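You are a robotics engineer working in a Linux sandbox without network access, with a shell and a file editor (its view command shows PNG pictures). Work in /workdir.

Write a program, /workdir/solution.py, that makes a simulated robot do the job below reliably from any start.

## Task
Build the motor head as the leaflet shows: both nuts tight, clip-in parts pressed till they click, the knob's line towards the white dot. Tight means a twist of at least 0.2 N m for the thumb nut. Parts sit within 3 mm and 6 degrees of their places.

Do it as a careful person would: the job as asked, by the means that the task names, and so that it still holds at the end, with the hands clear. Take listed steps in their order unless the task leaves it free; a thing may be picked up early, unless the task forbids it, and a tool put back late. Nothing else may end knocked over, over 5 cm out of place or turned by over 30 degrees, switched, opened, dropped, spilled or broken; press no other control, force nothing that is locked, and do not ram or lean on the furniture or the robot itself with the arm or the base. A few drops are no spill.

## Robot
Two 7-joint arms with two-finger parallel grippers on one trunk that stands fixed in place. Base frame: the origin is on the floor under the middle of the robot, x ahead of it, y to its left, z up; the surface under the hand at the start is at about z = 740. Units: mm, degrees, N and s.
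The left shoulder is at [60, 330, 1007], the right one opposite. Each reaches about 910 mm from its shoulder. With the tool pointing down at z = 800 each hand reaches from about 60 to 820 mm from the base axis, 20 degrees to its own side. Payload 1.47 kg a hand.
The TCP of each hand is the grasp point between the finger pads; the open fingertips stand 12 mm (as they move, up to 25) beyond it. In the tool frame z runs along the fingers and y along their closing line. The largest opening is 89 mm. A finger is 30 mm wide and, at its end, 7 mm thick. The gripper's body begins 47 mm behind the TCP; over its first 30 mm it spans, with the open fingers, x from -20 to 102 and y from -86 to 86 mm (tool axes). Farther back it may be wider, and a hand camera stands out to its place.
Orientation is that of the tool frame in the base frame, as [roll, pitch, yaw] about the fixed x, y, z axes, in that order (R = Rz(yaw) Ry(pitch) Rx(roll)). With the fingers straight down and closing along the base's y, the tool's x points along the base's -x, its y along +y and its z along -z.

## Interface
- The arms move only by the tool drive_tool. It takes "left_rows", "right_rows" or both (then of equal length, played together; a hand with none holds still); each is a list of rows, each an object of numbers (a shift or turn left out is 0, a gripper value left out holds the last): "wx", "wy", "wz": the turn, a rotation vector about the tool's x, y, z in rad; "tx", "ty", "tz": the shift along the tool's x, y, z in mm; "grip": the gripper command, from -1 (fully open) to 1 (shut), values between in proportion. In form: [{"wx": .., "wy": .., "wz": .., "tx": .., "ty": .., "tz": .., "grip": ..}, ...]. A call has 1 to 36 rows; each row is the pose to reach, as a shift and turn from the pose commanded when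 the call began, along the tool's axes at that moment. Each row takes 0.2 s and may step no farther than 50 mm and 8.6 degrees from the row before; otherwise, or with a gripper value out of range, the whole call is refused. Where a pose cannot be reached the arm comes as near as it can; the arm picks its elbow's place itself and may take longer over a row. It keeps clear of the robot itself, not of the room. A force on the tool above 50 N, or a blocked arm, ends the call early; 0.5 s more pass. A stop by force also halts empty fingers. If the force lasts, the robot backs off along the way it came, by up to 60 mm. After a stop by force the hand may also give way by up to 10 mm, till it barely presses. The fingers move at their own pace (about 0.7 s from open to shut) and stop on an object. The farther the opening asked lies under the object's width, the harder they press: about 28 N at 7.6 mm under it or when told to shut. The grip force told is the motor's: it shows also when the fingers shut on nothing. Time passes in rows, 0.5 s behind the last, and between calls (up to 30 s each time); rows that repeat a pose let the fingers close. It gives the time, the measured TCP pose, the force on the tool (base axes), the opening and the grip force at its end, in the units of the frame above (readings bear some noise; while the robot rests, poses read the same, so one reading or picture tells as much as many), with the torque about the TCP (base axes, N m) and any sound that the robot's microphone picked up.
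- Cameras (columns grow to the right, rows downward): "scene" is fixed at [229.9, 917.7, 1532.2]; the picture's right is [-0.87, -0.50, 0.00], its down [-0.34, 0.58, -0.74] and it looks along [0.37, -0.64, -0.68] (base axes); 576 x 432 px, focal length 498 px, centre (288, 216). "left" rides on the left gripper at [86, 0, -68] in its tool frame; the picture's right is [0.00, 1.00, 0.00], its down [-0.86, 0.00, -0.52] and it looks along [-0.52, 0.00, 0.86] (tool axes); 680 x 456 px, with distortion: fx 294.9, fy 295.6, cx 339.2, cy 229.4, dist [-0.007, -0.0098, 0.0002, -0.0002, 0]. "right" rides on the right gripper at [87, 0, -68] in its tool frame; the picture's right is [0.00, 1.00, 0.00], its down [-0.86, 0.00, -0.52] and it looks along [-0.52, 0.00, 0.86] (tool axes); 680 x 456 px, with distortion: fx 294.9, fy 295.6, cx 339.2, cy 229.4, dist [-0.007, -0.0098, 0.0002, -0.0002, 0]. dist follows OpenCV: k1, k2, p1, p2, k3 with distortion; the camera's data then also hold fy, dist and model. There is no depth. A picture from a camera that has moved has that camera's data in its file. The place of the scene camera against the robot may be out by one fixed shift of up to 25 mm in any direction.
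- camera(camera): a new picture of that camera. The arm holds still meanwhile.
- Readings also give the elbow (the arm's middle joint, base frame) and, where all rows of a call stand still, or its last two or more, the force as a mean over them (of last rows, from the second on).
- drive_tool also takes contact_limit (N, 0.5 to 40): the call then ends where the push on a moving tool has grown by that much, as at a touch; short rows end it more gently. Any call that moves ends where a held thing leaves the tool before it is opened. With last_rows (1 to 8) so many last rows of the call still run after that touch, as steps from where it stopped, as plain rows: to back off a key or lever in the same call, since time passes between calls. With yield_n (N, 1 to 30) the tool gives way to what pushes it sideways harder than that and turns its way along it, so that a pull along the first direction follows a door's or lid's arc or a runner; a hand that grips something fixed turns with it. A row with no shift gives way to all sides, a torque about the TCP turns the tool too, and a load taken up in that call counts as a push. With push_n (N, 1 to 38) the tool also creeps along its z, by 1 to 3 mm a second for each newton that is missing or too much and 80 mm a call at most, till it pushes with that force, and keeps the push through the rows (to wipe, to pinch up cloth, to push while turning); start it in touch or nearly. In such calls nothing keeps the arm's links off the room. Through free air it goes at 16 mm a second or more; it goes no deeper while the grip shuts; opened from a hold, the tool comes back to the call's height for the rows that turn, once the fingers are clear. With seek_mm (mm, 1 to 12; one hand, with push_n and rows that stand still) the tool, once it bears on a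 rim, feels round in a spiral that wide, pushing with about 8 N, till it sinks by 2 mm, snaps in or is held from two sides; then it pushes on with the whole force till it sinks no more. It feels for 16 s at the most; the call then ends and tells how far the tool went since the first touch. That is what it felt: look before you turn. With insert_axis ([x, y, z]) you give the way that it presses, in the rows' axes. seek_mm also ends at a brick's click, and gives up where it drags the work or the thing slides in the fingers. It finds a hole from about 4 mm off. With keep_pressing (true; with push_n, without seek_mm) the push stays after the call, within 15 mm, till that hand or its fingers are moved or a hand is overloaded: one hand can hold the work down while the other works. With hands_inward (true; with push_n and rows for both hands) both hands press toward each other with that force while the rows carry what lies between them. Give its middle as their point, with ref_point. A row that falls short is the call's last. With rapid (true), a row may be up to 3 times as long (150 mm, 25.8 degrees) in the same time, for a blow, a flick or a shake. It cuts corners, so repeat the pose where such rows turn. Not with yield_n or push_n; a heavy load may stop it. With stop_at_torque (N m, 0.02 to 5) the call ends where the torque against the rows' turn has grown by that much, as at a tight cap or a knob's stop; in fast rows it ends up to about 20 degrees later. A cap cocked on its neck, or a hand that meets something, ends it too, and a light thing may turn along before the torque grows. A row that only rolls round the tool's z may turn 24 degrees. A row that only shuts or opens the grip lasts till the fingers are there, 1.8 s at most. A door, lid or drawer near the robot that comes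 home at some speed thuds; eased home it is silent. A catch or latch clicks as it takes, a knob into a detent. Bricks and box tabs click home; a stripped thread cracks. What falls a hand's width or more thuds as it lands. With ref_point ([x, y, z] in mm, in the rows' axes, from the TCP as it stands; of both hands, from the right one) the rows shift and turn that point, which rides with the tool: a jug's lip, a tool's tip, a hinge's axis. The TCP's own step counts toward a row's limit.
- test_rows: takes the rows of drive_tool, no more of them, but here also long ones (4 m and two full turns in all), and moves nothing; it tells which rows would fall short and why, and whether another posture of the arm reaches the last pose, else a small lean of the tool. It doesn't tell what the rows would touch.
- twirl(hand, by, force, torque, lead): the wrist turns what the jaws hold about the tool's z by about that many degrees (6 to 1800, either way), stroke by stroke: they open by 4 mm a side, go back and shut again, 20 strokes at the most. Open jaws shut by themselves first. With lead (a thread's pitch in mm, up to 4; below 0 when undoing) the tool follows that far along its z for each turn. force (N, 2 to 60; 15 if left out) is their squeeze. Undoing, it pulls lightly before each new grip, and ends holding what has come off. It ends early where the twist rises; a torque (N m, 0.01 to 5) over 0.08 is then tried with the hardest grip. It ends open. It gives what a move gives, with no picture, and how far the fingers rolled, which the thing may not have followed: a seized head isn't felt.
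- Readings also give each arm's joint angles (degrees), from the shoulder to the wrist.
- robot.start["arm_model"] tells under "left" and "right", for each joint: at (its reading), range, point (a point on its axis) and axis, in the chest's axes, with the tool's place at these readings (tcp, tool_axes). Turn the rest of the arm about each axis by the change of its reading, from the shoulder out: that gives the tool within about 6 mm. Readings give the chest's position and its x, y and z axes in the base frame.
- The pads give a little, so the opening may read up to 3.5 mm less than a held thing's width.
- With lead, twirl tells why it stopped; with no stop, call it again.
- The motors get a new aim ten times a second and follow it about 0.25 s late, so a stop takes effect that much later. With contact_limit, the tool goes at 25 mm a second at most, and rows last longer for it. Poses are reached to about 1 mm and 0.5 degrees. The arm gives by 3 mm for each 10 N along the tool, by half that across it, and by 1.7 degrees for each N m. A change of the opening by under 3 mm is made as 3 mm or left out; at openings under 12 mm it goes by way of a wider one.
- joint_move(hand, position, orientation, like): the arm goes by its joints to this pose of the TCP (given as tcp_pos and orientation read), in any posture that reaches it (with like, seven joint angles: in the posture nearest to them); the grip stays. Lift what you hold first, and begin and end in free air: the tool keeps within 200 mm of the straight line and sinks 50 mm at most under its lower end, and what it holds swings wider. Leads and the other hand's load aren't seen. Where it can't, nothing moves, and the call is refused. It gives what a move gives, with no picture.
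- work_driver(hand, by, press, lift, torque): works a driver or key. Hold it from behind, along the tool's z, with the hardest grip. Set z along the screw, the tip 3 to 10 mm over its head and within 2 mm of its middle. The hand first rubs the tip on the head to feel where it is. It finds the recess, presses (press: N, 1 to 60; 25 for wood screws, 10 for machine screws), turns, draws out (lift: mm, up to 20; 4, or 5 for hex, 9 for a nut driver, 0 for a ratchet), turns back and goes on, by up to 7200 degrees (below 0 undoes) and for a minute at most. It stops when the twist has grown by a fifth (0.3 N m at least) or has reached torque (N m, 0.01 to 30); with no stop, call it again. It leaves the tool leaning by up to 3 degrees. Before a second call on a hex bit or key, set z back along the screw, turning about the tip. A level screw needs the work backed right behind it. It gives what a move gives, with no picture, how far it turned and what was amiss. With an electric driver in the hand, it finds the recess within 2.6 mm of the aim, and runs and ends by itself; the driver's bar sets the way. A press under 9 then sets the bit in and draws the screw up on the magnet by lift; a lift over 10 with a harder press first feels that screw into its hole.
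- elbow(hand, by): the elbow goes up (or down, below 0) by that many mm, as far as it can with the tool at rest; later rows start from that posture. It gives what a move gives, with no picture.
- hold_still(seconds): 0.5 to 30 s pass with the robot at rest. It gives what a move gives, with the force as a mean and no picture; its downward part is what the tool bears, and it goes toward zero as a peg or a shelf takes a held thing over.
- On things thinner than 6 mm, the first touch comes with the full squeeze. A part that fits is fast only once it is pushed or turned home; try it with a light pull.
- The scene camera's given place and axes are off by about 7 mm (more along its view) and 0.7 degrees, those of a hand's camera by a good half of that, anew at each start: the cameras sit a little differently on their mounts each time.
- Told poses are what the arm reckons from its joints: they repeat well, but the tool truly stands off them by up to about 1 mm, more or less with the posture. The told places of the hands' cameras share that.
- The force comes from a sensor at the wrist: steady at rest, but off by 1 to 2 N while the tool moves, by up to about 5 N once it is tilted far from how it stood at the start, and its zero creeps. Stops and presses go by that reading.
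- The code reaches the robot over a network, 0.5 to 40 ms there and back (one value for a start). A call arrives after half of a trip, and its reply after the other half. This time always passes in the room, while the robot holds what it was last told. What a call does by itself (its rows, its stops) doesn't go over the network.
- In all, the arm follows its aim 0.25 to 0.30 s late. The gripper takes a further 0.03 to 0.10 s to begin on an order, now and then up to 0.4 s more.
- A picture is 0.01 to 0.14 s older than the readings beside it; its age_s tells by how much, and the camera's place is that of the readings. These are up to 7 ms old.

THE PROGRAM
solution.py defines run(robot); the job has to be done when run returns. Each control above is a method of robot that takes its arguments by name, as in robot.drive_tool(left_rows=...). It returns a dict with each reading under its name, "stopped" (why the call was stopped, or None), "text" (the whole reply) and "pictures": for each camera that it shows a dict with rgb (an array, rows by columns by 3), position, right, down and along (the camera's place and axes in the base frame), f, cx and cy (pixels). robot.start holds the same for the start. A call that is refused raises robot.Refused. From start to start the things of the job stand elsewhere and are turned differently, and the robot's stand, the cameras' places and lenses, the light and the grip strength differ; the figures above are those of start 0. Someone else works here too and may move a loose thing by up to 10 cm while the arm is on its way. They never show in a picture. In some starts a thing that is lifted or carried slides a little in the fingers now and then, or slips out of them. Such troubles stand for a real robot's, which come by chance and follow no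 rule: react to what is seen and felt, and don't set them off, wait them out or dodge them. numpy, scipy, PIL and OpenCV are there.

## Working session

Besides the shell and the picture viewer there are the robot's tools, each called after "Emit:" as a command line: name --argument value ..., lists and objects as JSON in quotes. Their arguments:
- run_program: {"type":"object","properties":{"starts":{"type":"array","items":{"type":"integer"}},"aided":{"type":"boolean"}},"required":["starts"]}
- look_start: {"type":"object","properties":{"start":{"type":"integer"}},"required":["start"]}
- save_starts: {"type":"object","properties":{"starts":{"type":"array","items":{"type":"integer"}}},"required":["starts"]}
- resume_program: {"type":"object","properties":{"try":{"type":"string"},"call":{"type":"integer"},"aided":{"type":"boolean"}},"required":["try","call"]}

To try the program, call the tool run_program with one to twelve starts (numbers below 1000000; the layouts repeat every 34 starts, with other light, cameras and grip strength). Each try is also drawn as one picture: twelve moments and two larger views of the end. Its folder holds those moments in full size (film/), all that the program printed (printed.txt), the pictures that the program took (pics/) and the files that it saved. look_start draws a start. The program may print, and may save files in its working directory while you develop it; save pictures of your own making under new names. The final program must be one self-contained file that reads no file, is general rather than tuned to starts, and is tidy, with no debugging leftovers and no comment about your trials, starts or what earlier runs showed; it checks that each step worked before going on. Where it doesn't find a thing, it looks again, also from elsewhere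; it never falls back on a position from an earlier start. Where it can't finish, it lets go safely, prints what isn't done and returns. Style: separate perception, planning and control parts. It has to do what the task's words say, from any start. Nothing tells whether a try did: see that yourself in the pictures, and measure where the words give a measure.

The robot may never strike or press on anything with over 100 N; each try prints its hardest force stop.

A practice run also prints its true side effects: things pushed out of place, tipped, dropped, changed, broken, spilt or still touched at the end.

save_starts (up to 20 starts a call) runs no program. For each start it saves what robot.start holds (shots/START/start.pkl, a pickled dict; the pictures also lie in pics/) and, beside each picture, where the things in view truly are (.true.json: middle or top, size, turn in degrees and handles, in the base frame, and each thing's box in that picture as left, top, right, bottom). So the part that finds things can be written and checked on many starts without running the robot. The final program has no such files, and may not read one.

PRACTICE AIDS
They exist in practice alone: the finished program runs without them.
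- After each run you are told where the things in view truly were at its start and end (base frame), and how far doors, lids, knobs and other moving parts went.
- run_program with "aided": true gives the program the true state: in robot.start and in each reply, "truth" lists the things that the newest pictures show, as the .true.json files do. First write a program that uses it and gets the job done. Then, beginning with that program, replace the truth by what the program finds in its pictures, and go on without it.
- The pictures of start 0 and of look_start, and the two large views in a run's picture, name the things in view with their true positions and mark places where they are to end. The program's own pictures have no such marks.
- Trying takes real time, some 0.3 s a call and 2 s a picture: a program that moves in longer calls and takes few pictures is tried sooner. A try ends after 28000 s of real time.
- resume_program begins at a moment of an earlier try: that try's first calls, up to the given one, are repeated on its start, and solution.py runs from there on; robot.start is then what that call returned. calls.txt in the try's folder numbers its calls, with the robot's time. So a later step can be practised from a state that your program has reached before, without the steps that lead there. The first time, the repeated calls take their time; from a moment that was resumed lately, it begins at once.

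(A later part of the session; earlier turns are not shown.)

```bash
cd /workdir && cat src/50_control* src/20_cat*
```

```text
# ======================================================================================
# Control
# ======================================================================================

class Setback(Exception):
    """A step didn't go as planned, and has to be tried anew after a fresh look about a place (else under the hand)."""

    def __init__(self, reason, place=None):
        super().__init__(reason)
        self.place = place


class Refusal(Setback):
    """The robot refused a move."""


GIVE = np.array([0.35, 0.35, 0.5])  # mm by which the arm yields to each N, sideways and upwards


class Arm:
    """One arm with its gripper and its camera, and the part that it holds."""

    def __init__(self, robot, hand, readings, world):
        self.robot, self.hand, self.readings, self.world = robot, hand, readings, world
        self.part, self.part_in_hand, self.held_width, self.asked_width = None, None, 0.0, self.width
        self.aim, self.clicks = self.tool, 0

    def reading(self, name):
        return np.array(self.readings[f"{self.hand}_{name}"], float)

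    @property
    def tool(self):
        axes = Rotation.from_euler("xyz", self.reading("orientation"), degrees=True).as_matrix()
        return pose(axes, self.reading("tcp_pos"))

    @property
    def joints(self):
        return self.reading("joint angles")

    @property
    def force(self):
        return self.reading("ft_force")

    @property
    def width(self):
        return float(self.reading("grip_width"))

    @property
    def opening(self):
        return int(np.clip(round(self.width), 0, 89))

    @property
    def load(self):
        """Points on the outside of the held part, in the tool frame."""
        return moved(self.part_in_hand, self.part.kind.shape.hull) if self.part else np.zeros((0, 3))

    def call(self, control, **arguments):
        try:
            reply = getattr(self.robot, control)(**arguments)
        except self.robot.Refused as refusal:
            trace("REFUSED", control, refusal)
            raise Refusal(f"{control} was refused: {refusal}") from None
        self.readings.update(reply)
        self.clicks += bool(re.search(r"heard:.*(snap|click)", reply["text"]))
        if self.part:
            self.part.pose = self.tool @ self.part_in_hand
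        trace("call", self, control, arguments, reply)
        emptied = self.width < min(self.asked_width + 1, self.held_width - 2)
        if self.part and (emptied or "left the tool" in reply["text"]):
            part, self.part, self.aim = self.part, None, self.tool
            self.world.lose(part)
            raise Setback(f"the {part.kind.name} slipped out of the fingers")
        return reply

    def drive(self, rows, **options):
        return self.call("drive_tool", **{f"{self.hand}_rows": rows}, **options)

    def arrive(self, aim):
        """Notes the commanded pose, about which the measured one scatters, unless the tool stands well off it."""
        tool = self.tool
        self.aim = pose(aim[:3, :3] if angle_between(aim, tool) < 0.45 else tool[:3, :3],
                        aim[:3, 3] if distance(aim, tool) < 1.1 else tool[:3, 3])

    def follow(self, waypoints, step, **options):
        """Sends the commanded pose straight through poses, by that many mm a row; gives why it was stopped, if it was."""
        path = [self.aim]
        for goal in waypoints:
            start = path[-1]
            count = int(np.ceil(max(distance(start, goal) / step, angle_between(start, goal) / 6, 1)))
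            path += [between(start, goal, (k + 1) / count) for k in range(count)]
        path.append(path[-1])
        for first in range(0, len(path) - 1, 36):
            leg = path[first:first + 37]
            changes = [inverse(leg[0]) @ goal for goal in leg[1:]]
            rows = [dict(zip(("tx", "ty", "tz", "wx", "wy", "wz"), map(float, [*c[:3, 3], *rotation_vector(c)])))
                    for c in changes]
            stopped, self.aim = self.drive(rows, **options)["stopped"], leg[-1]
            if stopped:
                way = unit(leg[-1][:3, 3] - leg[0][:3, 3])
                self.aim = shift(*way * dot(way, self.tool[:3, 3] - self.aim[:3, 3])) @ self.aim
                return stopped
        return None

    def move(self, *waypoints, step=35.0):
        """Goes straight through poses in free air."""
        stopped = self.follow(waypoints, step)
        self.arrive(self.aim)
        if stopped:
            raise Setback(f"the {self.hand} arm was stopped: {stopped}")

    def feel(self, goal, limit, step=1.2):
        """Goes towards a pose till it is there or meets a force; tells whether it met one."""
        touched = bool(self.follow([goal], step, contact_limit=limit))
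        if not touched:
            self.arrive(goal)
        return touched

    def descend(self, way, goal):
        """Goes down a way to a pose in free air, heeding any touch."""
        if self.follow([rung for rung in way if rung[2, 3] > goal[2, 3] + 20] + [goal], 5, contact_limit=6):
            raise Setback(f"the {self.hand} hand met something on its way down")
        self.arrive(goal)

    def press(self, most, done=lambda: False):
        """From a touch, bears straight down with a rising force till something is done, and eases off again.

        Under load the arm also swerves sideways, by as much as the force is; the aim is set off against that."""
        rest, touch = self.force, self.tool[:3, 3]
        for wanted in [force for force in (6, 12, 19, 26, 33, 40) if force < most] + [most]:
            force, here = self.force - rest, self.tool[:3, 3]
            swerve = (here - self.aim[:3, 3] - GIVE * force) * wanted / force[2] if force[2] > 3 else 0
            goal = (here if self.part else touch) - swerve
            goal[2] = self.aim[2, 3] + GIVE[2] * (force[2] - wanted)
            if self.follow([pose(self.aim[:3, :3], goal)], 1.2) or done():
                break
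        self.follow([pose(self.aim[:3, :3], self.tool[:3, 3])], 3)

    def settle(self, goal, step=20.0):
        """Goes to a pose, and makes up for what it is still off."""
        for _ in range(3):
            if distance(self.aim, goal) < 0.2 and angle_between(self.aim, goal) < 0.1:
                return
            self.move(goal, step=step)
        if distance(self.tool, goal) > 2.5 or angle_between(self.tool, goal) > 1.5:
            raise Setback(f"the {self.hand} arm fell short")

    def grip(self, opening):
        if opening != self.asked_width:
            self.asked_width = opening
            self.drive([{"grip": float(np.clip(1 - 2 * opening / OPEN, -1, 1))}] * 2)

    def relief(self):
        return relief_without(self.world, self.part)

    def rise(self, slowly=0):
        """Goes straight up to the height of travel, slowly for the first so many mm."""
        if slowly:
            self.move(shift(z=slowly) @ self.aim, step=6)
        rungs, _ = ladder(self.hand, self.tool, self.opening, self.load, self.relief(), self.joints)
        if distance(rungs[0], rungs[-1]) > 5:
            self.move(*rungs[1:], step=25)

    def travel(self, tool, joints=None):
        """Goes from one pose at the height of travel to another."""
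        relief = self.relief()
        joints = posture_for(self.hand, tool, relief) if joints is None else joints
        if joints is None:
            raise Setback(f"the {self.hand} arm can't reach there")
        stages = route(self.hand, self.joints, joints, self.opening, self.load, relief)
        for stage, goal in zip(stages, [*forward(self.hand, np.array(stages))[0][:-1], tool]):
            self.swing(goal, stage)

    def swing(self, tool, joints, splits=3):
        """One move by the joints. It is made in halves where the wrist is about straight, or where it is refused."""
        change, bends = np.abs(joints - self.joints), (joints[5], self.joints[5])
        if change.max() < 8 or not splits:
            self.move(tool)
            return
        if splits == 1 or change[4:].max() < 36 or min(bends) > 20 or max(bends) < -20:
            angles = roll_pitch_yaw(tool)
            try:
                stopped = self.call("joint_move", hand=self.hand, position=tool[:3, 3].tolist(),
                                    orientation=angles, like=joints.tolist())["stopped"]
            except Refusal:
                pass
            else:
                self.arrive(tool)
                if stopped:
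                    raise Setback(f"the {self.hand} arm was stopped: {stopped}")
                return
        middle = (self.joints + joints) / 2
        self.swing(forward(self.hand, middle)[0], middle, splits - 1)
        self.swing(tool, joints, splits - 1)

    def hover(self, tool):
        """Goes high above a pose; gives the way down to it."""
        rungs, joints = ladder(self.hand, tool, self.opening, self.load, self.relief())
        self.travel(rungs[-1], joints)
        return rungs[-2::-1]

    def look(self):
        picture = self.call("camera", camera=self.hand)["pictures"][self.hand]
        return View(picture, self.world.cameras[self.hand], Thing(hand_kind(self.opening), self.tool))

    def take(self, part, grip, tool):
        """Shuts the fingers on a part, from about a pose that is right for it; they centre the part between them."""
        self.grip(max(grip.width - part.kind.squeeze, 0))
        if not grip.width - 7 < self.width < grip.width + 2.5:
            self.let_go(grip)
            raise Setback(f"the fingers didn't close on the {part.kind.name}")
        off = (inverse(self.tool) @ tool)[:3, 3] * (1, 0, 1)
        self.part, self.part_in_hand, self.held_width = part, shift(*off) @ inverse(tool) @ part.pose, self.width

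    def let_go(self, grip):
        self.part = None
        self.grip(grip.openings[1])

    def leave(self, grip):
        """Lets go of the part, and takes the hand up."""
        self.let_go(grip)
        if grip.way_out and lean(self.tool) < 165:
            self.move(self.aim @ shift(z=-grip.way_out), step=6)
        self.rise(25)

    def turn_over(self):
        """Notes that the held part's ends are the other way round."""
        self.part_in_hand = self.part_in_hand @ self.part.kind.reversal()
        self.part.pose = self.tool @ self.part_in_hand

    def tighten(self, torque):
        """Screws down the nut that is between the fingers."""
        self.part, self.asked_width = None, OPEN / 2
        for _ in range(5):
            reply = self.call("twirl", hand=self.hand, by=1440, force=20, torque=torque, lead=1.0)
            self.aim = self.tool
            if "torque asked" in reply["text"]:
                return
        raise Setback("the nut didn't come tight")


# ======================================================================================
# Catalogue: what the things look like, how they may lie, where they are held and where they belong
# ======================================================================================

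ORANGE, RED, YELLOW, GREEN, BLUE, NAVY, WHITE, GREY, SLATE, BLACK, TABLE, ANY, PRINT = range(13)
MIRROR = TABLE

TABLE_TOP, TABLE_WIDTH = 740.0, 1350.0
OPEN = 88.8
FINGER_GAP = 5.0  # between an open finger and a part
CLIP = dict(clips=True, push=45.0)

UPRIGHT, UPSIDE_DOWN = np.eye(4), turn(X, 180)
ON_X_SIDE, ON_Y_SIDE = turn(Y, 90), turn(X, 90)


@dataclass(eq=False)
class Grip:
    """A place to hold a part: the pads close along an axis of the part, on a patch of its faces."""
    axis: np.ndarray
    width: float
    centre: tuple = None
    patch: tuple = None      # the patch's size across and along the part's z; a line on a round face
    penalty: float = 0.0
    headings: int = 1        # in how many directions about the part's z the same grip can be taken
    steepest: float = 180.0  # how far the tool may lean from the part's z
    way_out: float = 0.0     # how far the hand backs out before it rises, since a finger may lie under the part

    @property
    def openings(self):
        """Of the fingers as they hold the part, and as they come and go."""
        return self.width, min(self.width + 2 * FINGER_GAP, OPEN)


@dataclass(eq=False)
class Kind:
    """One kind of thing. Its frame has z along the way it is put in, and the origin at its foot."""
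    name: str
    shape: Shape
    colour: int
    order: int = 1           # how often it looks the same in one turn about z; 0 if it is round
    rests: tuple = (UPRIGHT,)
    rare_rests: tuple = ()
    reversible: bool = False  # whether it looks the same upside down
    grips: tuple = ()
    entry: float = 0.0       # its way from the mouth of its place down to its seat
    squeeze: float = OPEN    # how far under its width the jaws are told to shut
    touch: float = 4.0       # the force with which its place is felt for
    push: float = 0.0        # the most force with which the fingertips press it home; 0 if it is set down by hand
    push_point: tuple = (0, 0)
    push_opening: int = 0    # of the fingers as they press
    clips: bool = False
    tight: bool = False      # whether it needs a push all the way in; upside down it drops in and doesn't click

    def resting(self, rest):
        """The pose in which it lies so on the table, with its middle over the origin."""
        centred = rest @ shift(*-self.shape.centre)
        return shift(z=TABLE_TOP - moved(centred, self.shape.hull)[:, 2].min()) @ centred

    def symmetries(self, steps=12):
        """The turns that leave it looking the same."""
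        count = self.order or steps
        return [turn(Z, 360 * k / count) for k in range(count)]

    def reversal(self):
        """The turn that makes its two ends change places."""
        return shift(z=self.shape.high[2]) @ UPSIDE_DOWN


@dataclass(eq=False)
class Thing:
    kind: Kind
    pose: np.ndarray

    @property
    def centre(self):
        return moved(self.pose, self.kind.shape.centre)


def clearance(points, things, limit=30.0):
    """How far points are from the nearest of some things, up to a limit; below 0 inside one."""
    flat = points.reshape(-1, 3)
    nearest = np.full(len(flat), limit)
    low, high = flat.min(0) - limit, flat.max(0) + limit
    for thing in things:
        shape, centre = thing.kind.shape, thing.centre
        if (centre + shape.radius > low).all() and (centre - shape.radius < high).all():
            local = moved(inverse(thing.pose), flat)
            near = (np.abs(local - shape.centre) < shape.high - shape.centre + limit).all(1)
            if near.any():
                nearest[near] = np.minimum(nearest[near], shape.clearance(local[near]))
    return nearest.reshape(points.shape[:-1])


def mirrored(make):
    return [make(1), make(-1)]


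def mark(size, z, colour, at=(0, 0), **options):
    return Solid(size, (z, z), colour, at, **options)


DECK_FLOOR, WELL_FLOOR, COVER_TOP = 8.0, 12.0, 132.0

DECK = Kind("deck", Shape([
    Solid(241, (0, DECK_FLOOR), BLACK, edges=False),
    Solid(247, (7, 16), ORANGE, hole=241),
    Solid(139, (DECK_FLOOR, 30), BLACK, hole=133),
    Solid(133, (DECK_FLOOR, WELL_FLOOR), BLACK, edges=False),
    Solid(55.5, (WELL_FLOOR, 14.5), BLACK, hole=49.6),
    *mirrored(lambda s: Solid((29.4, 63.6), (DECK_FLOOR, 26), BLACK, (86 * s, 0), hole=(23.3, 57.6))),
    Solid((67.5, 23.3), (DECK_FLOOR, 18), BLACK, (0, -86), hole=(61.5, 17.5)),
    Solid((71.4, 27.3), (DECK_FLOOR, 26), BLACK, (0, 87), hole=(65.3, 21.3)),
    Solid(31, (DECK_FLOOR, 22), WHITE, (-62, -62), hole=24),
    Solid((29.4, 29.4), (DECK_FLOOR, 18), WHITE, (62, -62), hole=(23.2, 23.2)),
    *mirrored(lambda s: Solid((36, 34), (0, 15), BLACK, (142 * s, 0), bevel=2)),
    *mirrored(lambda s: mark(11, 15, BLACK, (144 * s, 0))),
    *mirrored(lambda s: Solid(14, (DECK_FLOOR, 138), BLACK, (61 * s, 61))),
    *mirrored(lambda s: Solid(6, (138, 156), ANY, (61 * s, 61))),
], 4), BLACK)

COVER = Kind("cover", Shape([
    Solid(232, (0, 6), BLACK, edges=False),
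    Solid(237, (6, 18), ORANGE),
    *[Solid(229 - 5.5 * k, (18 + 28 * k, 46 + 28 * k), BLACK, edges=False) for k in range(4)],
    Solid(210, (COVER_TOP - 2, COVER_TOP), BLACK),
    Solid(52, (COVER_TOP, 148.5), BLACK, hole=44),
    Solid(5.7, (COVER_TOP, 143), ANY, (44, -58)),
    mark((33, 40), COVER_TOP, ORANGE, (-42, -60), hole=(24, 31)),
    mark(5.4, COVER_TOP, WHITE, (44, -35)),
    mark(10.5, COVER_TOP, BLACK, (0, -78)),
    *mirrored(lambda s: mark(7.8, COVER_TOP, BLACK, (61 * s, 61))),
    *mirrored(lambda s: mark((15, 24), COVER_TOP, BLACK, (70 * s, 0))),
], 4), BLACK, grips=(Grip(Y, 52, (0, 0, 140.5), (0, 16), headings=24, steepest=30),), entry=18)

RACK = Kind("rack", Shape([
    Solid((200, 40), (0, 22), SLATE, bevel=1.5),
    Solid((226, 30), (0, 3), ANY, edges=False),
    *[mark(size, 22, BLACK, (x, 0)) for size, x in ((11, -84), (11, -27), (10.2, 25), ((23.3, 30.4), 77))],
]), SLATE)

LEAFLET = Kind("leaflet", Shape([Solid((420, 301), (-3, 0), PRINT)], 10), WHITE, rests=(turn(X, 60),))

LEAFLET_FOOT = Kind("leaflet's foot", Shape([Solid((430, 200), (0, 3), PRINT, (0, 92))], 20), WHITE)
FOOT_UNDER_LEAFLET = shift(y=-150.5) @ turn(X, -60)

POST = Kind("cord post", Shape([
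    Solid(9.4, (0, 13), ORANGE, bevel=1), Solid(15.7, (13, 39), ORANGE), Solid(25, (39, 45), ORANGE, bevel=2),
], 2), ORANGE, order=0, rests=(turn(Y, 80),), rare_rests=(UPSIDE_DOWN,),
    grips=(Grip(Y, 25, (0, 0, 42), (0, 5)), Grip(Z, 45, (0, 0, 22.5), (6, 6), 6)), entry=13, **CLIP)

BOARD = Kind("speed board", Shape([
    Solid((60, 16), (0, 10.5), BLACK, bevel=1), Solid((68, 2), (10.5, 56), GREEN, (0, 3)),
    Solid((26, 10), (20, 50), ANY, (15, -3)), Solid((19, 7), (41, 51), YELLOW, (-18, -1.5)),
]), GREEN, rests=(UPRIGHT, ON_Y_SIDE), rare_rests=(turn(X, -95),),
    grips=(Grip(X, 68, (0, 3, 34), (2, 44)), Grip(Z, 56, (0, 3, 28), (2, 56), 6)),
    entry=10, push_point=(0, 3), **CLIP)

CAPACITOR = Kind("capacitor", Shape([
    Solid(22, (0, 46), NAVY, bevel=1), mark(19, 46, WHITE),
], 2), NAVY, order=0, rests=(UPRIGHT, ON_X_SIDE), rare_rests=(UPSIDE_DOWN,),
    grips=(Grip(Y, 22, (0, 0, 23), (0, 44)), Grip(Z, 46, (0, 0, 23), (14, 14), 3)), entry=14, tight=True, **CLIP)

RELAY = Kind("relay", Shape([
    Solid((22, 22), (0, 30), YELLOW, bevel=1.5),
], 2), YELLOW, order=4, rests=(UPRIGHT, ON_X_SIDE), reversible=True,
    grips=(Grip(Y, 22, (0, 0, 15), (19, 27)), Grip(Z, 30, (0, 0, 15), (19, 19), 3)), entry=10, tight=True, **CLIP)

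SILENCER = Kind("silencer", Shape([
    Solid((22, 56), (0, 66), GREY, bevel=2),
]), GREY, order=2, rare_rests=(ON_X_SIDE, ON_Y_SIDE), reversible=True,
    grips=(Grip(X, 22, (0, 0, 33), (52, 62)), Grip(Y, 56, (0, 0, 33), (18, 62), 4)), entry=18,
    squeeze=6, push=6)

FILTER = Kind("exhaust filter", Shape([
    Solid((64, 20), (0, 60), GREEN, hole=None, bevel=1),
    Solid((52, 20.6), (6, 52), ANY, edges=False),
]), GREEN, order=2, rare_rests=(ON_X_SIDE, ON_Y_SIDE),
    grips=(Grip(Y, 20, (0, 0, 30), (60, 58)), Grip(X, 64, (0, 0, 30), (18, 58), 4)), entry=18,
    push=30)

GASKET = Kind("gasket", Shape([
    Solid(92, (0, 10), RED, hole=59, bevel=1),
]), RED, order=0, reversible=True, grips=(Grip(Y, 20.6, (0, 35.7, 5), (24, 9)),), entry=8, squeeze=6)

MOTOR = Kind("motor", Shape([
    Solid(129.4, (0, 39), MIRROR), Solid(122.2, (39, 44.5), GREY),
    Solid((80, 44), (44.5, 78), SLATE, edges=False), Solid((62, 60), (44.5, 78), SLATE, edges=False),
    Solid(56, (78, 88), ANY, edges=False), Solid((118, 14), (78, 90), ANY, edges=False),
    Solid((95.5, 27), (88, 98), BLACK, bevel=1), *mirrored(lambda s: Solid(9, (98, 100), WHITE, (37 * s, 0))),
    Solid(29.6, (98, 112.5), ANY, bevel=0.8), mark(27, 112.5, WHITE, edges=False),
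], 2.5), SLATE, order=2, grips=(Grip(Y, 60, (0, 0, 61), (30, 30), steepest=45),), entry=12, push=10)

MOUNT = Kind("motor mount", Shape([
    Solid(42, (0, 15), BLUE, hole=30.5, bevel=1),
], 2), BLUE, order=0, rare_rests=(ON_X_SIDE,), reversible=True,
    grips=(Grip(Y, 42, (0, 0, 7.5), (0, 14)),), entry=14, squeeze=3, touch=2, push=20, push_opening=26)

NUT = Kind("thumb nut", Shape([
    Solid(13.7, (0, 7), ANY), Solid(27, (7, 18), WHITE, bevel=1), mark(6, 18, BLACK),
], 2), WHITE, order=0, rare_rests=(UPSIDE_DOWN,), grips=(Grip(Y, 27, (0, 0, 12.5), (0, 10)),), entry=16, push=3)

LAMP = Kind("pilot lens", Shape([
    Solid(8.6, (0, 11.7), BLACK, bevel=1), Solid(14, (11.7, 17), GREEN), Solid(14, (13, 22.3), GREEN, bevel=2.5),
], 1.5), GREEN, order=0, rests=(ON_X_SIDE,), rare_rests=(UPSIDE_DOWN,),
    grips=(Grip(Y, 14, (0, 0, 16), (0, 8)), Grip(Z, 22.3, (0, 0, 11.2), (6, 6), 6)), entry=11.7, **CLIP)

ROCKER = Kind("rocker", Shape([
    Solid((21.5, 28.7), (0, 16.8), BLACK), Solid((26, 33), (16.8, 19), BLACK), Solid((18, 25), (19, 25), RED, bevel=1),
], 2), RED, order=2, rests=(UPRIGHT, turn(Y, 82), turn(X, 82)), rare_rests=(UPSIDE_DOWN,),
    grips=(Grip(X, 26, (0, 0, 18), (33, 2)), Grip(Y, 33, (0, 0, 18), (26, 2)), Grip(X, 18, (0, 0, 22), (23, 5), 2)),
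    entry=14.5, **CLIP)

KNOB = Kind("knob", Shape([
    Solid(29, (0, 17.8), GREY, bevel=1.5), mark((3, 13), 17.8, WHITE, (0, 7)),
], 1.5), GREY, rare_rests=(UPSIDE_DOWN, ON_X_SIDE),
    grips=(Grip(Y, 29.7, (0, 0, 9), (0, 15), headings=24),), entry=10, **CLIP)

PAD = Kind("air filter pad", Shape([
    Solid(41, (0, 15), YELLOW, bevel=1.5),
], 2), YELLOW, order=0, rare_rests=(ON_X_SIDE,), reversible=True,
    grips=(Grip(Y, 41, (0, 0, 7.5), (0, 13)),), entry=16.5, squeeze=5, push=6)

CAP = Kind("vent cap", Shape([
    Solid(59, (0, 15), ORANGE, hole=52, bevel=2), Solid(53, (10.5, 15), ORANGE, edges=False),
    mark(6, 15, BLACK), mark(42, 15, ANY, hole=30, edges=False),
], 2.5), ORANGE, order=0, rare_rests=(UPSIDE_DOWN, ON_X_SIDE),
    grips=(Grip(Y, 59, (0, 0, 7.5), (0, 13)),), entry=10, **CLIP)

HANDLE = Kind("handle", Shape([
    Solid((160, 26), (49.5, 63.5), ORANGE, bevel=3),
    *mirrored(lambda s: Solid((20, 26), (8.6, 49.5), ORANGE, (70 * s, 0), bevel=2)),
    *mirrored(lambda s: Solid((13.4, 22), (0, 8.6), ORANGE, (70 * s, 0), bevel=1)),
]), ORANGE, order=2, rests=(UPRIGHT, ON_Y_SIDE), rare_rests=(UPSIDE_DOWN,),
    grips=(Grip(Y, 26, (0, 0, 56.5), (60, 9)), Grip(X, 20, (70, 0, 28), (22, 38), 10, way_out=50)), entry=8.6, **CLIP)

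# Everything on the table. Of things alike in colour the larger come first, so that no small one is seen in a large one.
LANDMARKS = (LEAFLET, COVER, DECK, RACK, GASKET, HANDLE, FILTER, MOTOR)
SMALL_PARTS = (BOARD, SILENCER, SILENCER, CAP, PAD, MOUNT, RELAY, CAPACITOR, POST, POST, NUT, NUT, KNOB, ROCKER, LAMP)

# Places in the rack in which a part stands upright.
NESTS = ((POST, RACK, shift(-84, 0, 9)), (POST, RACK, shift(-27, 0, 9)),
         (LAMP, RACK, shift(25, 0, 10.3)), (ROCKER, RACK, shift(77, 0, 5.2)))

# The leaflet's steps in their order: the part, what it goes onto, and its seat in that thing's frame.
STEPS = (
    (POST, DECK, shift(-144, 0, 2)), (POST, DECK, shift(144, 0, 2)),
    (BOARD, DECK, shift(0, -86, DECK_FLOOR)),
    (CAPACITOR, DECK, shift(-62, -62, DECK_FLOOR)), (RELAY, DECK, shift(62, -62, DECK_FLOOR)),
    (SILENCER, DECK, shift(-86, 0, DECK_FLOOR)), (SILENCER, DECK, shift(86, 0, DECK_FLOOR)),
    (FILTER, DECK, shift(0, 87, DECK_FLOOR)),
    (GASKET, DECK, shift(0, 0, WELL_FLOOR)),
    (MOTOR, DECK, shift(0, 0, WELL_FLOOR + 6)),
    (MOUNT, MOTOR, shift(0, 0, 98.5)),
    (COVER, DECK, shift(0, 0, DECK_FLOOR)),
    (NUT, COVER, shift(-61, 61, COVER_TOP)), (NUT, COVER, shift(61, 61, COVER_TOP)),
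    (LAMP, COVER, shift(0, -78, COVER_TOP - 11.7)), (ROCKER, COVER, shift(-42, -60, COVER_TOP - 15)),
    (KNOB, COVER, shift(44, -58, COVER_TOP + 0.2)),
    (PAD, COVER, shift(0, 0, COVER_TOP)),
    (CAP, COVER, shift(0, 0, COVER_TOP + 6)),
    (HANDLE, COVER, shift(0, 0, COVER_TOP - 8)),
)


def fingertip(opening):
    """How far the fingertips stand beyond the TCP."""
    return np.sqrt(55.0 ** 2 - (opening / 2 - 9) ** 2) - 30.04


@functools.lru_cache(maxsize=None)
def hand_kind(opening):
    """The gripper, its camera and the wrist in the tool frame."""
    tip, side = fingertip(opening), opening / 2

    def finger(s):
        return [Solid((31, 7), (tip - 42, tip), BLACK, (0, s * (side + 3.5))),
                Solid((17, 12), (tip - 42, tip - 7), BLACK, (0, s * (side + 6)), edges=False),
                Solid((28, 22), (tip - 58, tip - 34), BLACK, (0, s * (side + 8)), edges=False),
                Solid((28, side + 42), (tip - 85, tip - 52), BLACK, (0, s * (side + 42) / 2), edges=False)]
    return Kind("hand", Shape([
        *finger(1), *finger(-1),
        Solid((56, 100), (-80, -46), BLACK, edges=False), Solid((78, 100), (-150, -80), BLACK, edges=False),
        Solid((34, 38), (-132, -83), BLACK, (-46, 0), edges=False),
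        Solid((46, 46), (-105, -60), BLACK, (90, 0), edges=False),
        Solid((70, 30), (-165, -105), BLACK, (65, 0), edges=False),
        Solid(96, (-290, -150), ANY, edges=False),
    ], 6), BLACK)


def fingertip_kind():
    """The ends of the open fingers, by which a hand's camera finds out how it sits."""
    tip, side = 11.45, OPEN / 2
    return Kind("fingertips", Shape([solid for s in (1, -1) for solid in (
        Solid((30.9, 5), (tip - 9, tip), BLACK, (0.6, s * (side + 4.5))),
        Solid((29.1, 2), (tip - 9, tip - 0.9), BLACK, (0.6, s * (side + 1))),
        Solid((30.9, 7), (tip - 39, tip - 9), BLACK, (0.6, s * (side + 3.5)), edges=False))], 1), BLACK)
```

```bash
cd /workdir && sed -n 1,400p src/40_plan*
```

```text
# ======================================================================================
# Planning
# ======================================================================================

# ---- The arms ----

HANDS = ("left", "right")
SIDE = {"left": -1, "right": 1}
SHOULDER = {hand: np.array([60.0, -330.0 * SIDE[hand], 1007.0]) for hand in HANDS}
UPPER_ARM, FOREARM, WRIST_TO_TCP = np.array([52.5, 0, 293]), np.array([-77.5, 0, 342.5]), np.array([-76, 0, 246.8])
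JOINT_RANGE = np.array([(-175, 175), (-116, 118), (-175, 175), (23, 181), (-175, 175), (-95, 178), (-175, 175)], float)
HALF_TURN = np.diag([-1.0, -1.0, 1.0])
ARM_RADIUS = 58


def nearest_hand(point):
    return min(HANDS, key=lambda hand: np.linalg.norm(point - SHOULDER[hand]))


def spins(axis, radians):
    """Rotation matrices about the y or the z axis."""
    i, j, k = {"y": (2, 0, 1), "z": (0, 1, 2)}[axis]
    matrices = np.zeros(np.shape(radians) + (3, 3))
    matrices[..., i, i] = matrices[..., j, j] = np.cos(radians)
    matrices[..., j, i], matrices[..., i, j], matrices[..., k, k] = np.sin(radians), -np.sin(radians), 1
    return matrices


def joint_signs(hand):
    return np.where(np.arange(7) % 2, 1, SIDE[hand])


def forward(hand, joints):
    """The tool's poses, the elbows and the wrists for rows of joint angles."""
    q = np.moveaxis(np.radians(joints * joint_signs(hand)), -1, 0)
    axes = spins("z", q[0]) @ spins("y", q[1]) @ spins("z", q[2])
    elbows, axes = SHOULDER[hand] + axes @ UPPER_ARM, axes @ spins("y", q[3])
    wrists, axes = elbows + axes @ FOREARM, axes @ spins("z", q[4]) @ spins("y", q[5])
    tools = np.tile(np.eye(4), axes.shape[:-2] + (1, 1))
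    tools[..., :3, :3], tools[..., :3, 3] = axes @ spins("z", q[6]) @ HALF_TURN, wrists + axes @ WRIST_TO_TCP
    return tools, elbows, wrists


def postures(hand, tools, step):
    """The ways to reach each pose, for steps of the last joint: whose pose it is, joint angles, elbow and wrist."""
    rolls = np.radians(np.arange(-162, 163, step))
    owner, q7 = (a.ravel() for a in np.meshgrid(np.arange(len(tools)), rolls, indexing="ij"))
    last = tools[owner, :3, :3] @ HALF_TURN @ spins("z", -q7)
    reach = tools[owner, :3, 3] - SHOULDER[hand] - last @ WRIST_TO_TCP
    upper, fore = np.linalg.norm(UPPER_ARM), np.linalg.norm(FOREARM)
    bend = (dot(reach, reach) - upper ** 2 - fore ** 2) / (2 * upper * fore)
    q4 = np.arccos(np.clip(bend, -1, 1)) + np.arctan2(*UPPER_ARM[::2]) - np.arctan2(*FOREARM[::2])
    span, seen = spins("y", -q4) @ UPPER_ARM + FOREARM, np.einsum("nji,nj->ni", last, reach)
    flex = span[:, 2] / np.hypot(seen[:, 0], seen[:, 2])
    possible = (np.abs(bend) < 1) & (np.abs(flex) < 1)
    owner, q7, last, reach, q4, span, seen, flex = (a[possible] for a in (owner, q7, last, reach, q4, span, seen, flex))
    ways = []
    for wrist_way in (1, -1):
        q6 = np.arctan2(-seen[:, 0], seen[:, 2]) + wrist_way * np.arccos(flex)
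        axes = last @ spins("y", -q6)
        local = np.einsum("nji,nj->ni", axes, reach)
        q5 = np.arctan2(span[:, 1], span[:, 0]) - np.arctan2(local[:, 1], local[:, 0])
        axes = axes @ spins("z", -q5) @ spins("y", -q4)
        for s in (1, -1):
            q = np.stack([np.arctan2(s * axes[:, 1, 2], s * axes[:, 0, 2]), s * np.arccos(np.clip(axes[:, 2, 2], -1, 1)),
                          np.arctan2(s * axes[:, 2, 1], -s * axes[:, 2, 0]), q4, q5, q6, q7], 1)
            joints = (np.degrees(q) * joint_signs(hand) + 180) % 360 - 180
            ways.append((owner, joints, SHOULDER[hand] + axes @ UPPER_ARM, SHOULDER[hand] + reach))
    return [np.concatenate(column) for column in zip(*ways)]


def forearm_lift(relief, elbows, wrists):
    """How much higher forearms would have to be to clear what is on the table."""
    points = wrists[..., None, :] + np.linspace(0, 1, 7)[:, None] * (elbows - wrists)[..., None, :]
    return relief.lift(points - ARM_RADIUS * Z, ARM_RADIUS)


def best_postures(hand, tools, relief, step=3, like=None):
    """For each pose the easiest posture, or one like a given one, and its strain (inf if there is none)."""
    owner, joints, elbows, wrists = postures(hand, tools, step)
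    room = np.minimum(joints - JOINT_RANGE[:, 0], JOINT_RANGE[:, 1] - joints)
    arm = unit(wrists - SHOULDER[hand])
    elbow_side = elbows - SHOULDER[hand] - dot(elbows - SHOULDER[hand], arm)[:, None] * arm
    swivel = np.degrees(np.arccos(np.clip(dot(unit(elbow_side), unit(Z - arm[:, 2:] * arm)), -1, 1)))
    outside = np.linalg.norm((wrists - SHOULDER[hand])[:, :2], axis=1)
    strain = ((np.maximum(40 - room, 0) ** 2).sum(1) / 100 + (swivel / 25) ** 2 + np.abs(joints[:, 2:5:2]).sum(1) / 60
              + np.maximum(260 - outside, 0) / 20 + np.clip(15 - joints[:, 5], 0, 20) / 8)
    fit = (room.min(1) > 12) & (swivel < 70) & (outside > 150) & (np.abs(joints[:, 2:5:2]).max(1) < 125)
    fit[fit] = forearm_lift(relief, elbows[fit], wrists[fit]) < -5
    rank = strain if like is None else strain + np.abs(joints - like).sum(1) / 8
    order = np.flatnonzero(fit)[np.argsort(-rank[fit])]
    chosen, strains = np.zeros((len(tools), 7)), np.full(len(tools), np.inf)
    chosen[owner[order]], strains[owner[order]] = joints[order], strain[order]
    return chosen, strains


def posture_for(hand, tool, relief, like=None):
    joints, strains = best_postures(hand, tool[None], relief, 1, like)
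    return joints[0] if np.isfinite(strains[0]) else None


# ---- Room for the hand ----

class Relief:
    """The height of the table and of some things on it, for each square mm. Before the table there is room below."""

    CORNER, SIZE, COARSE = np.array([100, -750]), (1100, 1800), 4

    def __init__(self, things, table):
        self.heights, self.widened = np.full(self.SIZE, TABLE_TOP, np.float32), {}
        if table is not None:
            self.heights[:int(table.low[0] - self.CORNER[0]) - 10] -= 60
        for thing in things:
            back = inverse(thing.pose)
            ray = np.where(np.abs(back[:3, 2]) < 1e-9, 1e-9, -back[:3, 2])
            for solid in thing.kind.shape.bulk:
                hull = moved(thing.pose, solid.hull_points())[:, :2] - self.CORNER
                low, high = (np.clip(p, 0, self.SIZE).astype(int) for p in (hull.min(0) - 1, hull.max(0) + 2))
                if (high > low).all():
                    starts = ground_grid(low + self.CORNER, high + self.CORNER - 1, 1, 1500.0)
                    flat = moved(back, starts.reshape(-1, 3))
                    tops = 1500 - solid.hit(flat, np.broadcast_to(ray, flat.shape)).reshape(starts.shape[:2])
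                    window = self.heights[low[0]:high[0], low[1]:high[1]]
                    np.maximum(window, tops, out=window)
        self.level = 25 + max([TABLE_TOP + DECK.shape.high[2]] + [
            moved(t.pose, t.kind.shape.hull)[:, 2].max() for t in things if t.kind is not LEAFLET])

    def lift(self, points, margin):
        """How much higher sets of points would have to be to clear all that lies within a margin around them."""
        cell = 1 if margin < 8 else self.COARSE
        if margin not in self.widened:
            steps = np.arange(-(margin // cell), margin // cell + 1)
            disc = (np.hypot(*np.meshgrid(steps, steps)) <= margin / cell + 0.3).astype(np.uint8)
            blocks = cv2.dilate(self.heights, np.ones((cell, cell), np.uint8))[::cell, ::cell]
            self.widened[margin] = cv2.dilate(blocks, disc)
        heights = self.widened[margin]
        i, j = (np.clip((points[..., k] - self.CORNER[k]) / cell + 0.5, 0, heights.shape[k] - 1).astype(np.int32)
                for k in (0, 1))
        return (heights[i, j] - points[..., 2]).max(-1)


def relief_without(world, *left_out):
    return Relief(world.others(*left_out), world.table)


@functools.lru_cache(maxsize=None)
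def hand_points(opening):
    """Points on the fingers' edges, and more sparsely on the rest of the hand, in the tool frame."""
    solids = hand_kind(round(opening)).shape.solids
    fingers = [s for s in solids if s.half[1] < 6.5]
    rest = [s for s in solids if s not in fingers]
    tips = np.vstack([np.r_[s.hull_points(), s.edge_samples(4)[:, :3]] for s in fingers])
    body = np.vstack([np.r_[s.edge_samples(16)[:, :3], s.surface_samples(18)[0], s.hull_points()[::3 if s.round else 1]]
                      for s in rest])
    return tips.astype(np.float32), body.astype(np.float32)


def underside(points, cell):
    """The lowest of the points over each square of a grid."""
    points = points[np.argsort(points[:, 2])]
    return points[np.unique(np.floor(points[:, :2] / cell) @ (1, 4096), return_index=True)[1]]


def hand_lift(relief, rotation, positions, openings, margin):
    """How much higher a hand at each of some positions would have to be, to keep a margin from what is around."""
    tips, body = (np.vstack(sets) @ rotation.T.astype(np.float32) for sets in zip(*map(hand_points, openings)))
    positions = np.asarray(positions, np.float32)[..., None, :]
    return np.maximum(relief.lift(positions + underside(tips, 1.5), margin),
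                      relief.lift(positions + underside(body, 7), 4 + 2 * margin) + 2 * margin)


def lowest_point(tool, opening, load):
    """The height of the lowest point of a hand and of its load (points in the tool frame)."""
    return moved(tool, np.vstack([*hand_points(opening), load]))[:, 2].min()


# ---- Grasps ----

PAD_HALF_WIDTH, PAD_LENGTH = 15.0, 36.0
TIGHT, ROOMY = 2, 5       # margins about the fingers


@dataclass(eq=False)
class Grasps:
    """Grasps of one kind with the same turn of the tool against the part: the tool's positions, and their costs."""
    grip: Grip
    rotation: np.ndarray
    positions: np.ndarray
    costs: np.ndarray


def pad_places(grip, pitch):
    """Where the patch's middle may lie in the tool's x and z so that the pads hold well, and at what cost."""
    step = np.clip(np.hypot(*grip.patch) / 10, 1.5, 4)
    patch = np.array([(a, b) for a in spread(grip.patch[0] / 2, step) for b in spread(grip.patch[1] / 2, step / 2)])
    cosine, sine = np.cos(np.radians(pitch)), np.sin(np.radians(pitch))
    on_pad = patch @ np.array([[cosine, sine], [sine, -cosine]])
    tip, span = fingertip(grip.width), np.abs(on_pad).max(0)
    across = np.arange(0, PAD_HALF_WIDTH + span[0], 2 * step) if pitch % 180 or grip.axis is Z else np.array([0.0, 8.0])
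    depths = np.arange(tip - 22, tip + span[1], step / (1 if pitch % 180 else 2))
    places = np.array([(x, z) for x in np.r_[across, -across[1:]] for z in depths])
    spots = places[:, None] + on_pad
    inset = np.minimum(np.minimum(PAD_HALF_WIDTH - np.abs(spots[..., 0]), tip - spots[..., 1]),
                       spots[..., 1] - tip + PAD_LENGTH)
    held = np.clip(inset, 0, 1)
    weights = held / np.maximum(held.sum(1, keepdims=True), 1e-9)
    middle = weights @ patch
    extent = np.sqrt(12 * np.maximum(weights @ dot(patch, patch) - dot(middle, middle), 0))
    wanted, deepest = min(np.sqrt(12 * patch.var(0).sum()), 22), inset.max(1)
    costs = (12 * np.maximum(1 - extent / wanted, 0) + np.maximum(7 - deepest, 0) + 0.25 * np.abs(middle[:, 0])
             + 0.05 * np.abs(weights[:, None] @ spots)[:, 0, 0] + grip.penalty)
    good = (extent > min(4, 0.8 * wanted)) & (deepest > 3.4)
    return places[good], costs[good]


@functools.lru_cache(maxsize=None)
def grasps_of(kind):
    """All ways to hold a kind, in its own frame, leaving out those that its symmetries give."""
    found = []
    for grip, pitch in itertools.product(kind.grips, range(-165, 181, 15)):
        up = X if grip.axis is Z else Z
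        centred = grip.axis is not Z and not np.any(grip.centre[:2])
        for side in (1,) if centred and (kind.order != 1 or grip.headings > 1) else (1, -1):
            if abs(pitch) > grip.steepest or grip.axis is Z and not 0 <= pitch < 360 / (kind.order or 360):
                continue
            y = side * grip.axis
            rotation = np.stack([np.cross(y, -up), y, -up], 1) @ turn(Y, pitch)[:3, :3]
            places, costs = pad_places(grip, pitch)
            positions = grip.centre - places @ rotation.T[::2]
            tips, body = (np.vstack(sets) @ rotation.T for sets in zip(*map(hand_points, grip.openings)))
            body = body[np.linalg.norm(body + positions.mean(0) - kind.shape.centre, axis=1) < kind.shape.radius + 40]
            free = kind.shape.clearance(positions[:, None] + tips).min(1) > -1
            free &= kind.shape.clearance(positions[:, None] + body).min(1, initial=9) > 2.5
            for spin in spins("z", 2 * np.pi * np.arange(grip.headings) / grip.headings) if free.any() else ():
                found.append(Grasps(grip, spin @ rotation, positions[free] @ spin.T, costs[free]))
    return found


def handy(tool):
    """Whether a tool points no higher than level, with its fingers side by side and its camera not underneath."""
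    return tool[2, 2] < 0.02 and abs(tool[2, 1]) < 0.3 and tool[2, 0] > -0.6


class Site:
    """A pose of a part, lying free or set into a base, with what it costs each hand to hold it there in each way."""

    def __init__(self, kind, place, relief, base=None, penalty=0.0):
        self.kind, self.pose, self.base = kind, place, base
        self.entry = kind.entry if base else 0.0
        families = grasps_of(kind)
        ends = np.cumsum([0] + [len(family.costs) for family in families])
        self.costs = np.full((len(HANDS), ends[-1]), np.inf)
        self.tools, stances = np.zeros(self.costs.shape + (4, 4)), []
        for index, frame in itertools.product(range(len(families)), place @ np.array(kind.symmetries(24))):
            stance = self._stance(families[index], frame, relief)
            if stance is not None:
                stances.append((np.arange(ends[index], ends[index + 1]), *stance))
        if not stances:
            return
        typical = np.array([tools[costs.argmin()] for _, tools, costs in stances])
        headroom = 165 if base and kind in (MOTOR, COVER) else 45
        for h, hand in enumerate(HANDS):
            strains = np.maximum(*(best_postures(hand, shift(z=up) @ typical, relief)[1] for up in (0, headroom)))
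            for (rows, tools, costs), strain in zip(stances, strains):
                better = costs + strain + penalty < self.costs[h, rows]
                self.costs[h, rows[better]] = (costs + strain + penalty)[better]
                self.tools[h, rows[better]] = tools[better]

    def _stance(self, family, frame, relief):
        """The tool's poses for some grasps and their costs. A part may be let go a gap above a seat that it has entered."""
        rotation = frame[:3, :3] @ family.rotation
        tilt = 180 - lean(rotation)
        if not handy(rotation):
            return None
        positions = moved(frame, family.positions)
        screwed = self.kind is NUT and self.entry > 0
        allowed = 0.0 if screwed else max(self.entry - 4, 0)
        lift = hand_lift(relief, rotation, positions, family.grip.openings, TIGHT) + 1.2
        free = lift <= allowed
        if screwed:
            free &= (tilt < 1) & (np.linalg.norm(family.positions[:, :2], axis=1) < 0.1)
        if not free.any():
            return None
        gaps, cramped = np.maximum(lift, 0), np.zeros(len(lift))
        cramped[free] = hand_lift(relief, rotation, positions[free], family.grip.openings, ROOMY) + 2.5 - gaps[free]
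        shallow = np.maximum(min(self.entry, 9) - self.entry + gaps, 0)
        costs = ((tilt / 30) ** 2 + 15 * abs(rotation[2, 1]) + np.clip(cramped, 0, 4) + 2 * shallow
                 + np.minimum(gaps, 1) + 0.1 * gaps)
        tools = np.tile(pose(rotation), (len(positions), 1, 1))
        tools[:, :3, 3] = positions
        return tools, np.where(free, costs, np.inf)


@dataclass(eq=False)
class Transfer:
    """One move of a part by one hand."""
    part: Thing
    hand: str
    grip: Grip
    take: np.ndarray          # the tool's pose at the part
    place: np.ndarray = None  # the part's pose at its goal
    base: Thing = None        # what it is set into there


def link_costs(start, goal):
    return start.costs + goal.costs + np.concatenate([family.costs for family in grasps_of(start.kind)])


def link(part, start, goal):
    """The move from one site to another with the best grasp."""
    families, costs = grasps_of(part.kind), link_costs(start, goal)
    index = np.unravel_index(costs.argmin(), costs.shape)
    family = families[np.searchsorted(np.cumsum([len(f.costs) for f in families]), index[1], "right")]
    place = goal.tools[index] @ inverse(start.tools[index]) @ start.pose
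    return Transfer(part, HANDS[index[0]], family.grip, start.tools[index], place, goal.base)


def plan_grasp(world, part, base=None):
    """The best grasp on a part where it is, or a rough one if there is no room for a proper one; else None."""
    relief = relief_without(world, part)
    site = Site(part.kind, part.pose, relief, base)
    return link(part, site, site) if np.isfinite(site.costs).any() else plan_pinch(part, relief)


def plan_pinch(part, relief):
    """A grasp from straight above on whatever sticks out farthest, which may be askew to the part; or None."""
    surface, options = moved(part.pose, np.r_[part.kind.shape.points, part.kind.shape.hull]), []
    for angle in range(0, 360, 3):
        rotation = (turn(Z, angle) @ turn(X, 180))[:3, :3]
        local = surface @ rotation
        ends = np.array([local[np.abs(local[:, 1] - end(local[:, 1])) < 1.5].mean(0) for end in (np.min, np.max)])
        grip, middle = Grip(Y, round(np.ptp(local[:, 1]))), ends.mean(0)
        skew = np.linalg.norm(ends[1, ::2] - ends[0, ::2]) / grip.width
        if grip.width > 70 or skew > 0.35:
            continue
        asides, depths = ground_grid((-12, 3), (12, 6), 1.5, 0).reshape(-1, 3).T[:2]
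        insets = PAD_HALF_WIDTH - np.ptp(ends[:, 0]) / 2 - np.abs(asides)
        positions = np.c_[middle[0] + asides, middle[1] + 0 * asides,
                          ends[:, 2].max() + depths - fingertip(grip.width)] @ rotation.T
        tight, *roomy = (hand_lift(relief, rotation, positions, grip.openings, m) > -1.2 for m in (TIGHT, 3, 4))
        costs = np.where(tight | (insets < 2.5), np.inf, 15 * skew - np.minimum(insets, 7) - depths + 2 * sum(roomy))
        options.append((costs.min(), pose(rotation, positions[costs.argmin()]), grip))
    if not options:
        return None
    costs, tools, grips = zip(*options)
    totals = np.array([costs + best_postures(hand, np.array(tools), relief)[1] for hand in HANDS])
    h, k = np.unravel_index(totals.argmin(), totals.shape)
    return Transfer(part, HANDS[h], grips[k], tools[k]) if np.isfinite(totals[h, k]) else None


def misfit(part, seat):
    """How far a part is off a seat: sideways, upwards and in angle."""
    offsets = [inverse(seat) @ part.pose @ symmetry for symmetry in part.kind.symmetries(1)]
    angles = [angle_between(offset, UPRIGHT) if part.kind.order else lean(offset) for offset in offsets]
    x, y, z = offsets[np.argmin(angles)][:3, 3]
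    return np.hypot(x, y), z, min(angles)


def lodged(world, kind, seat):
    """A part that has entered a seat already, if there is one."""
    for part in world.loose():
        aside, height, angle = misfit(part, seat)
        if part.kind is kind and aside < 2.5 and abs(height) < kind.entry - 1 and angle < 6:
            return part
    return None


# ---- Moving a part to its seat, with stops on the way where one grasp won't do ----

STOP_COST = 9.0


def free_spots(kind, relief, table, near, count, keep_off=()):
    """Roomy places on the table, well within reach, some way from each other, and off some (point, radius)."""
    bare = (relief.heights[::5, ::5] <= TABLE_TOP).astype(np.uint8)
    grid = ground_grid(Relief.CORNER, Relief.CORNER + Relief.SIZE - 5, 5, TABLE_TOP)
    size = np.linalg.norm(kind.shape.hull[:, :2] - kind.shape.centre[:2], axis=1).max()
    size = kind.shape.radius if kind.rare_rests or len(kind.rests) > 1 else size
    room = np.min([5 * cv2.distanceTransform(bare, cv2.DIST_L2, 5), table.inset(grid) - 20,
                   *(np.linalg.norm((grid - point)[..., :2], axis=2) - radius for point, radius in keep_off)], 0) - size
    ranges = np.array([np.linalg.norm((grid - SHOULDER[hand])[..., :2], axis=2) for hand in HANDS])
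    merit = (np.minimum(room, 60) - 0.3 * np.maximum(ranges[0] - 560, 0) - 0.3 * np.maximum(380 - ranges.min(0), 0)
             - 0.03 * np.linalg.norm(grid - near, axis=2))
    merit[room < 12], spots = -np.inf, []
    for k in range(count):
        shared = merit - 0.3 * np.maximum(ranges[1] - 600, 0) * (k % 2)
        if np.isfinite(shared.max()):
            spots.append(grid[np.unravel_index(shared.argmax(), merit.shape)])
            merit[np.linalg.norm(grid - spots[-1], axis=2) < 70] = -np.inf
    return spots


def stops(kind, spot, relief):
    """Sites at a spot on the table where a part can be put down to be taken anew."""
    for rest in kind.rests + tuple(r for r in kind.rare_rests if abs(r[2, 2]) < 0.5):
        standing = rest is UPRIGHT
        span = 360 / (kind.order or 360) if standing else 360
        for angle in np.arange(0, span, 30):
```

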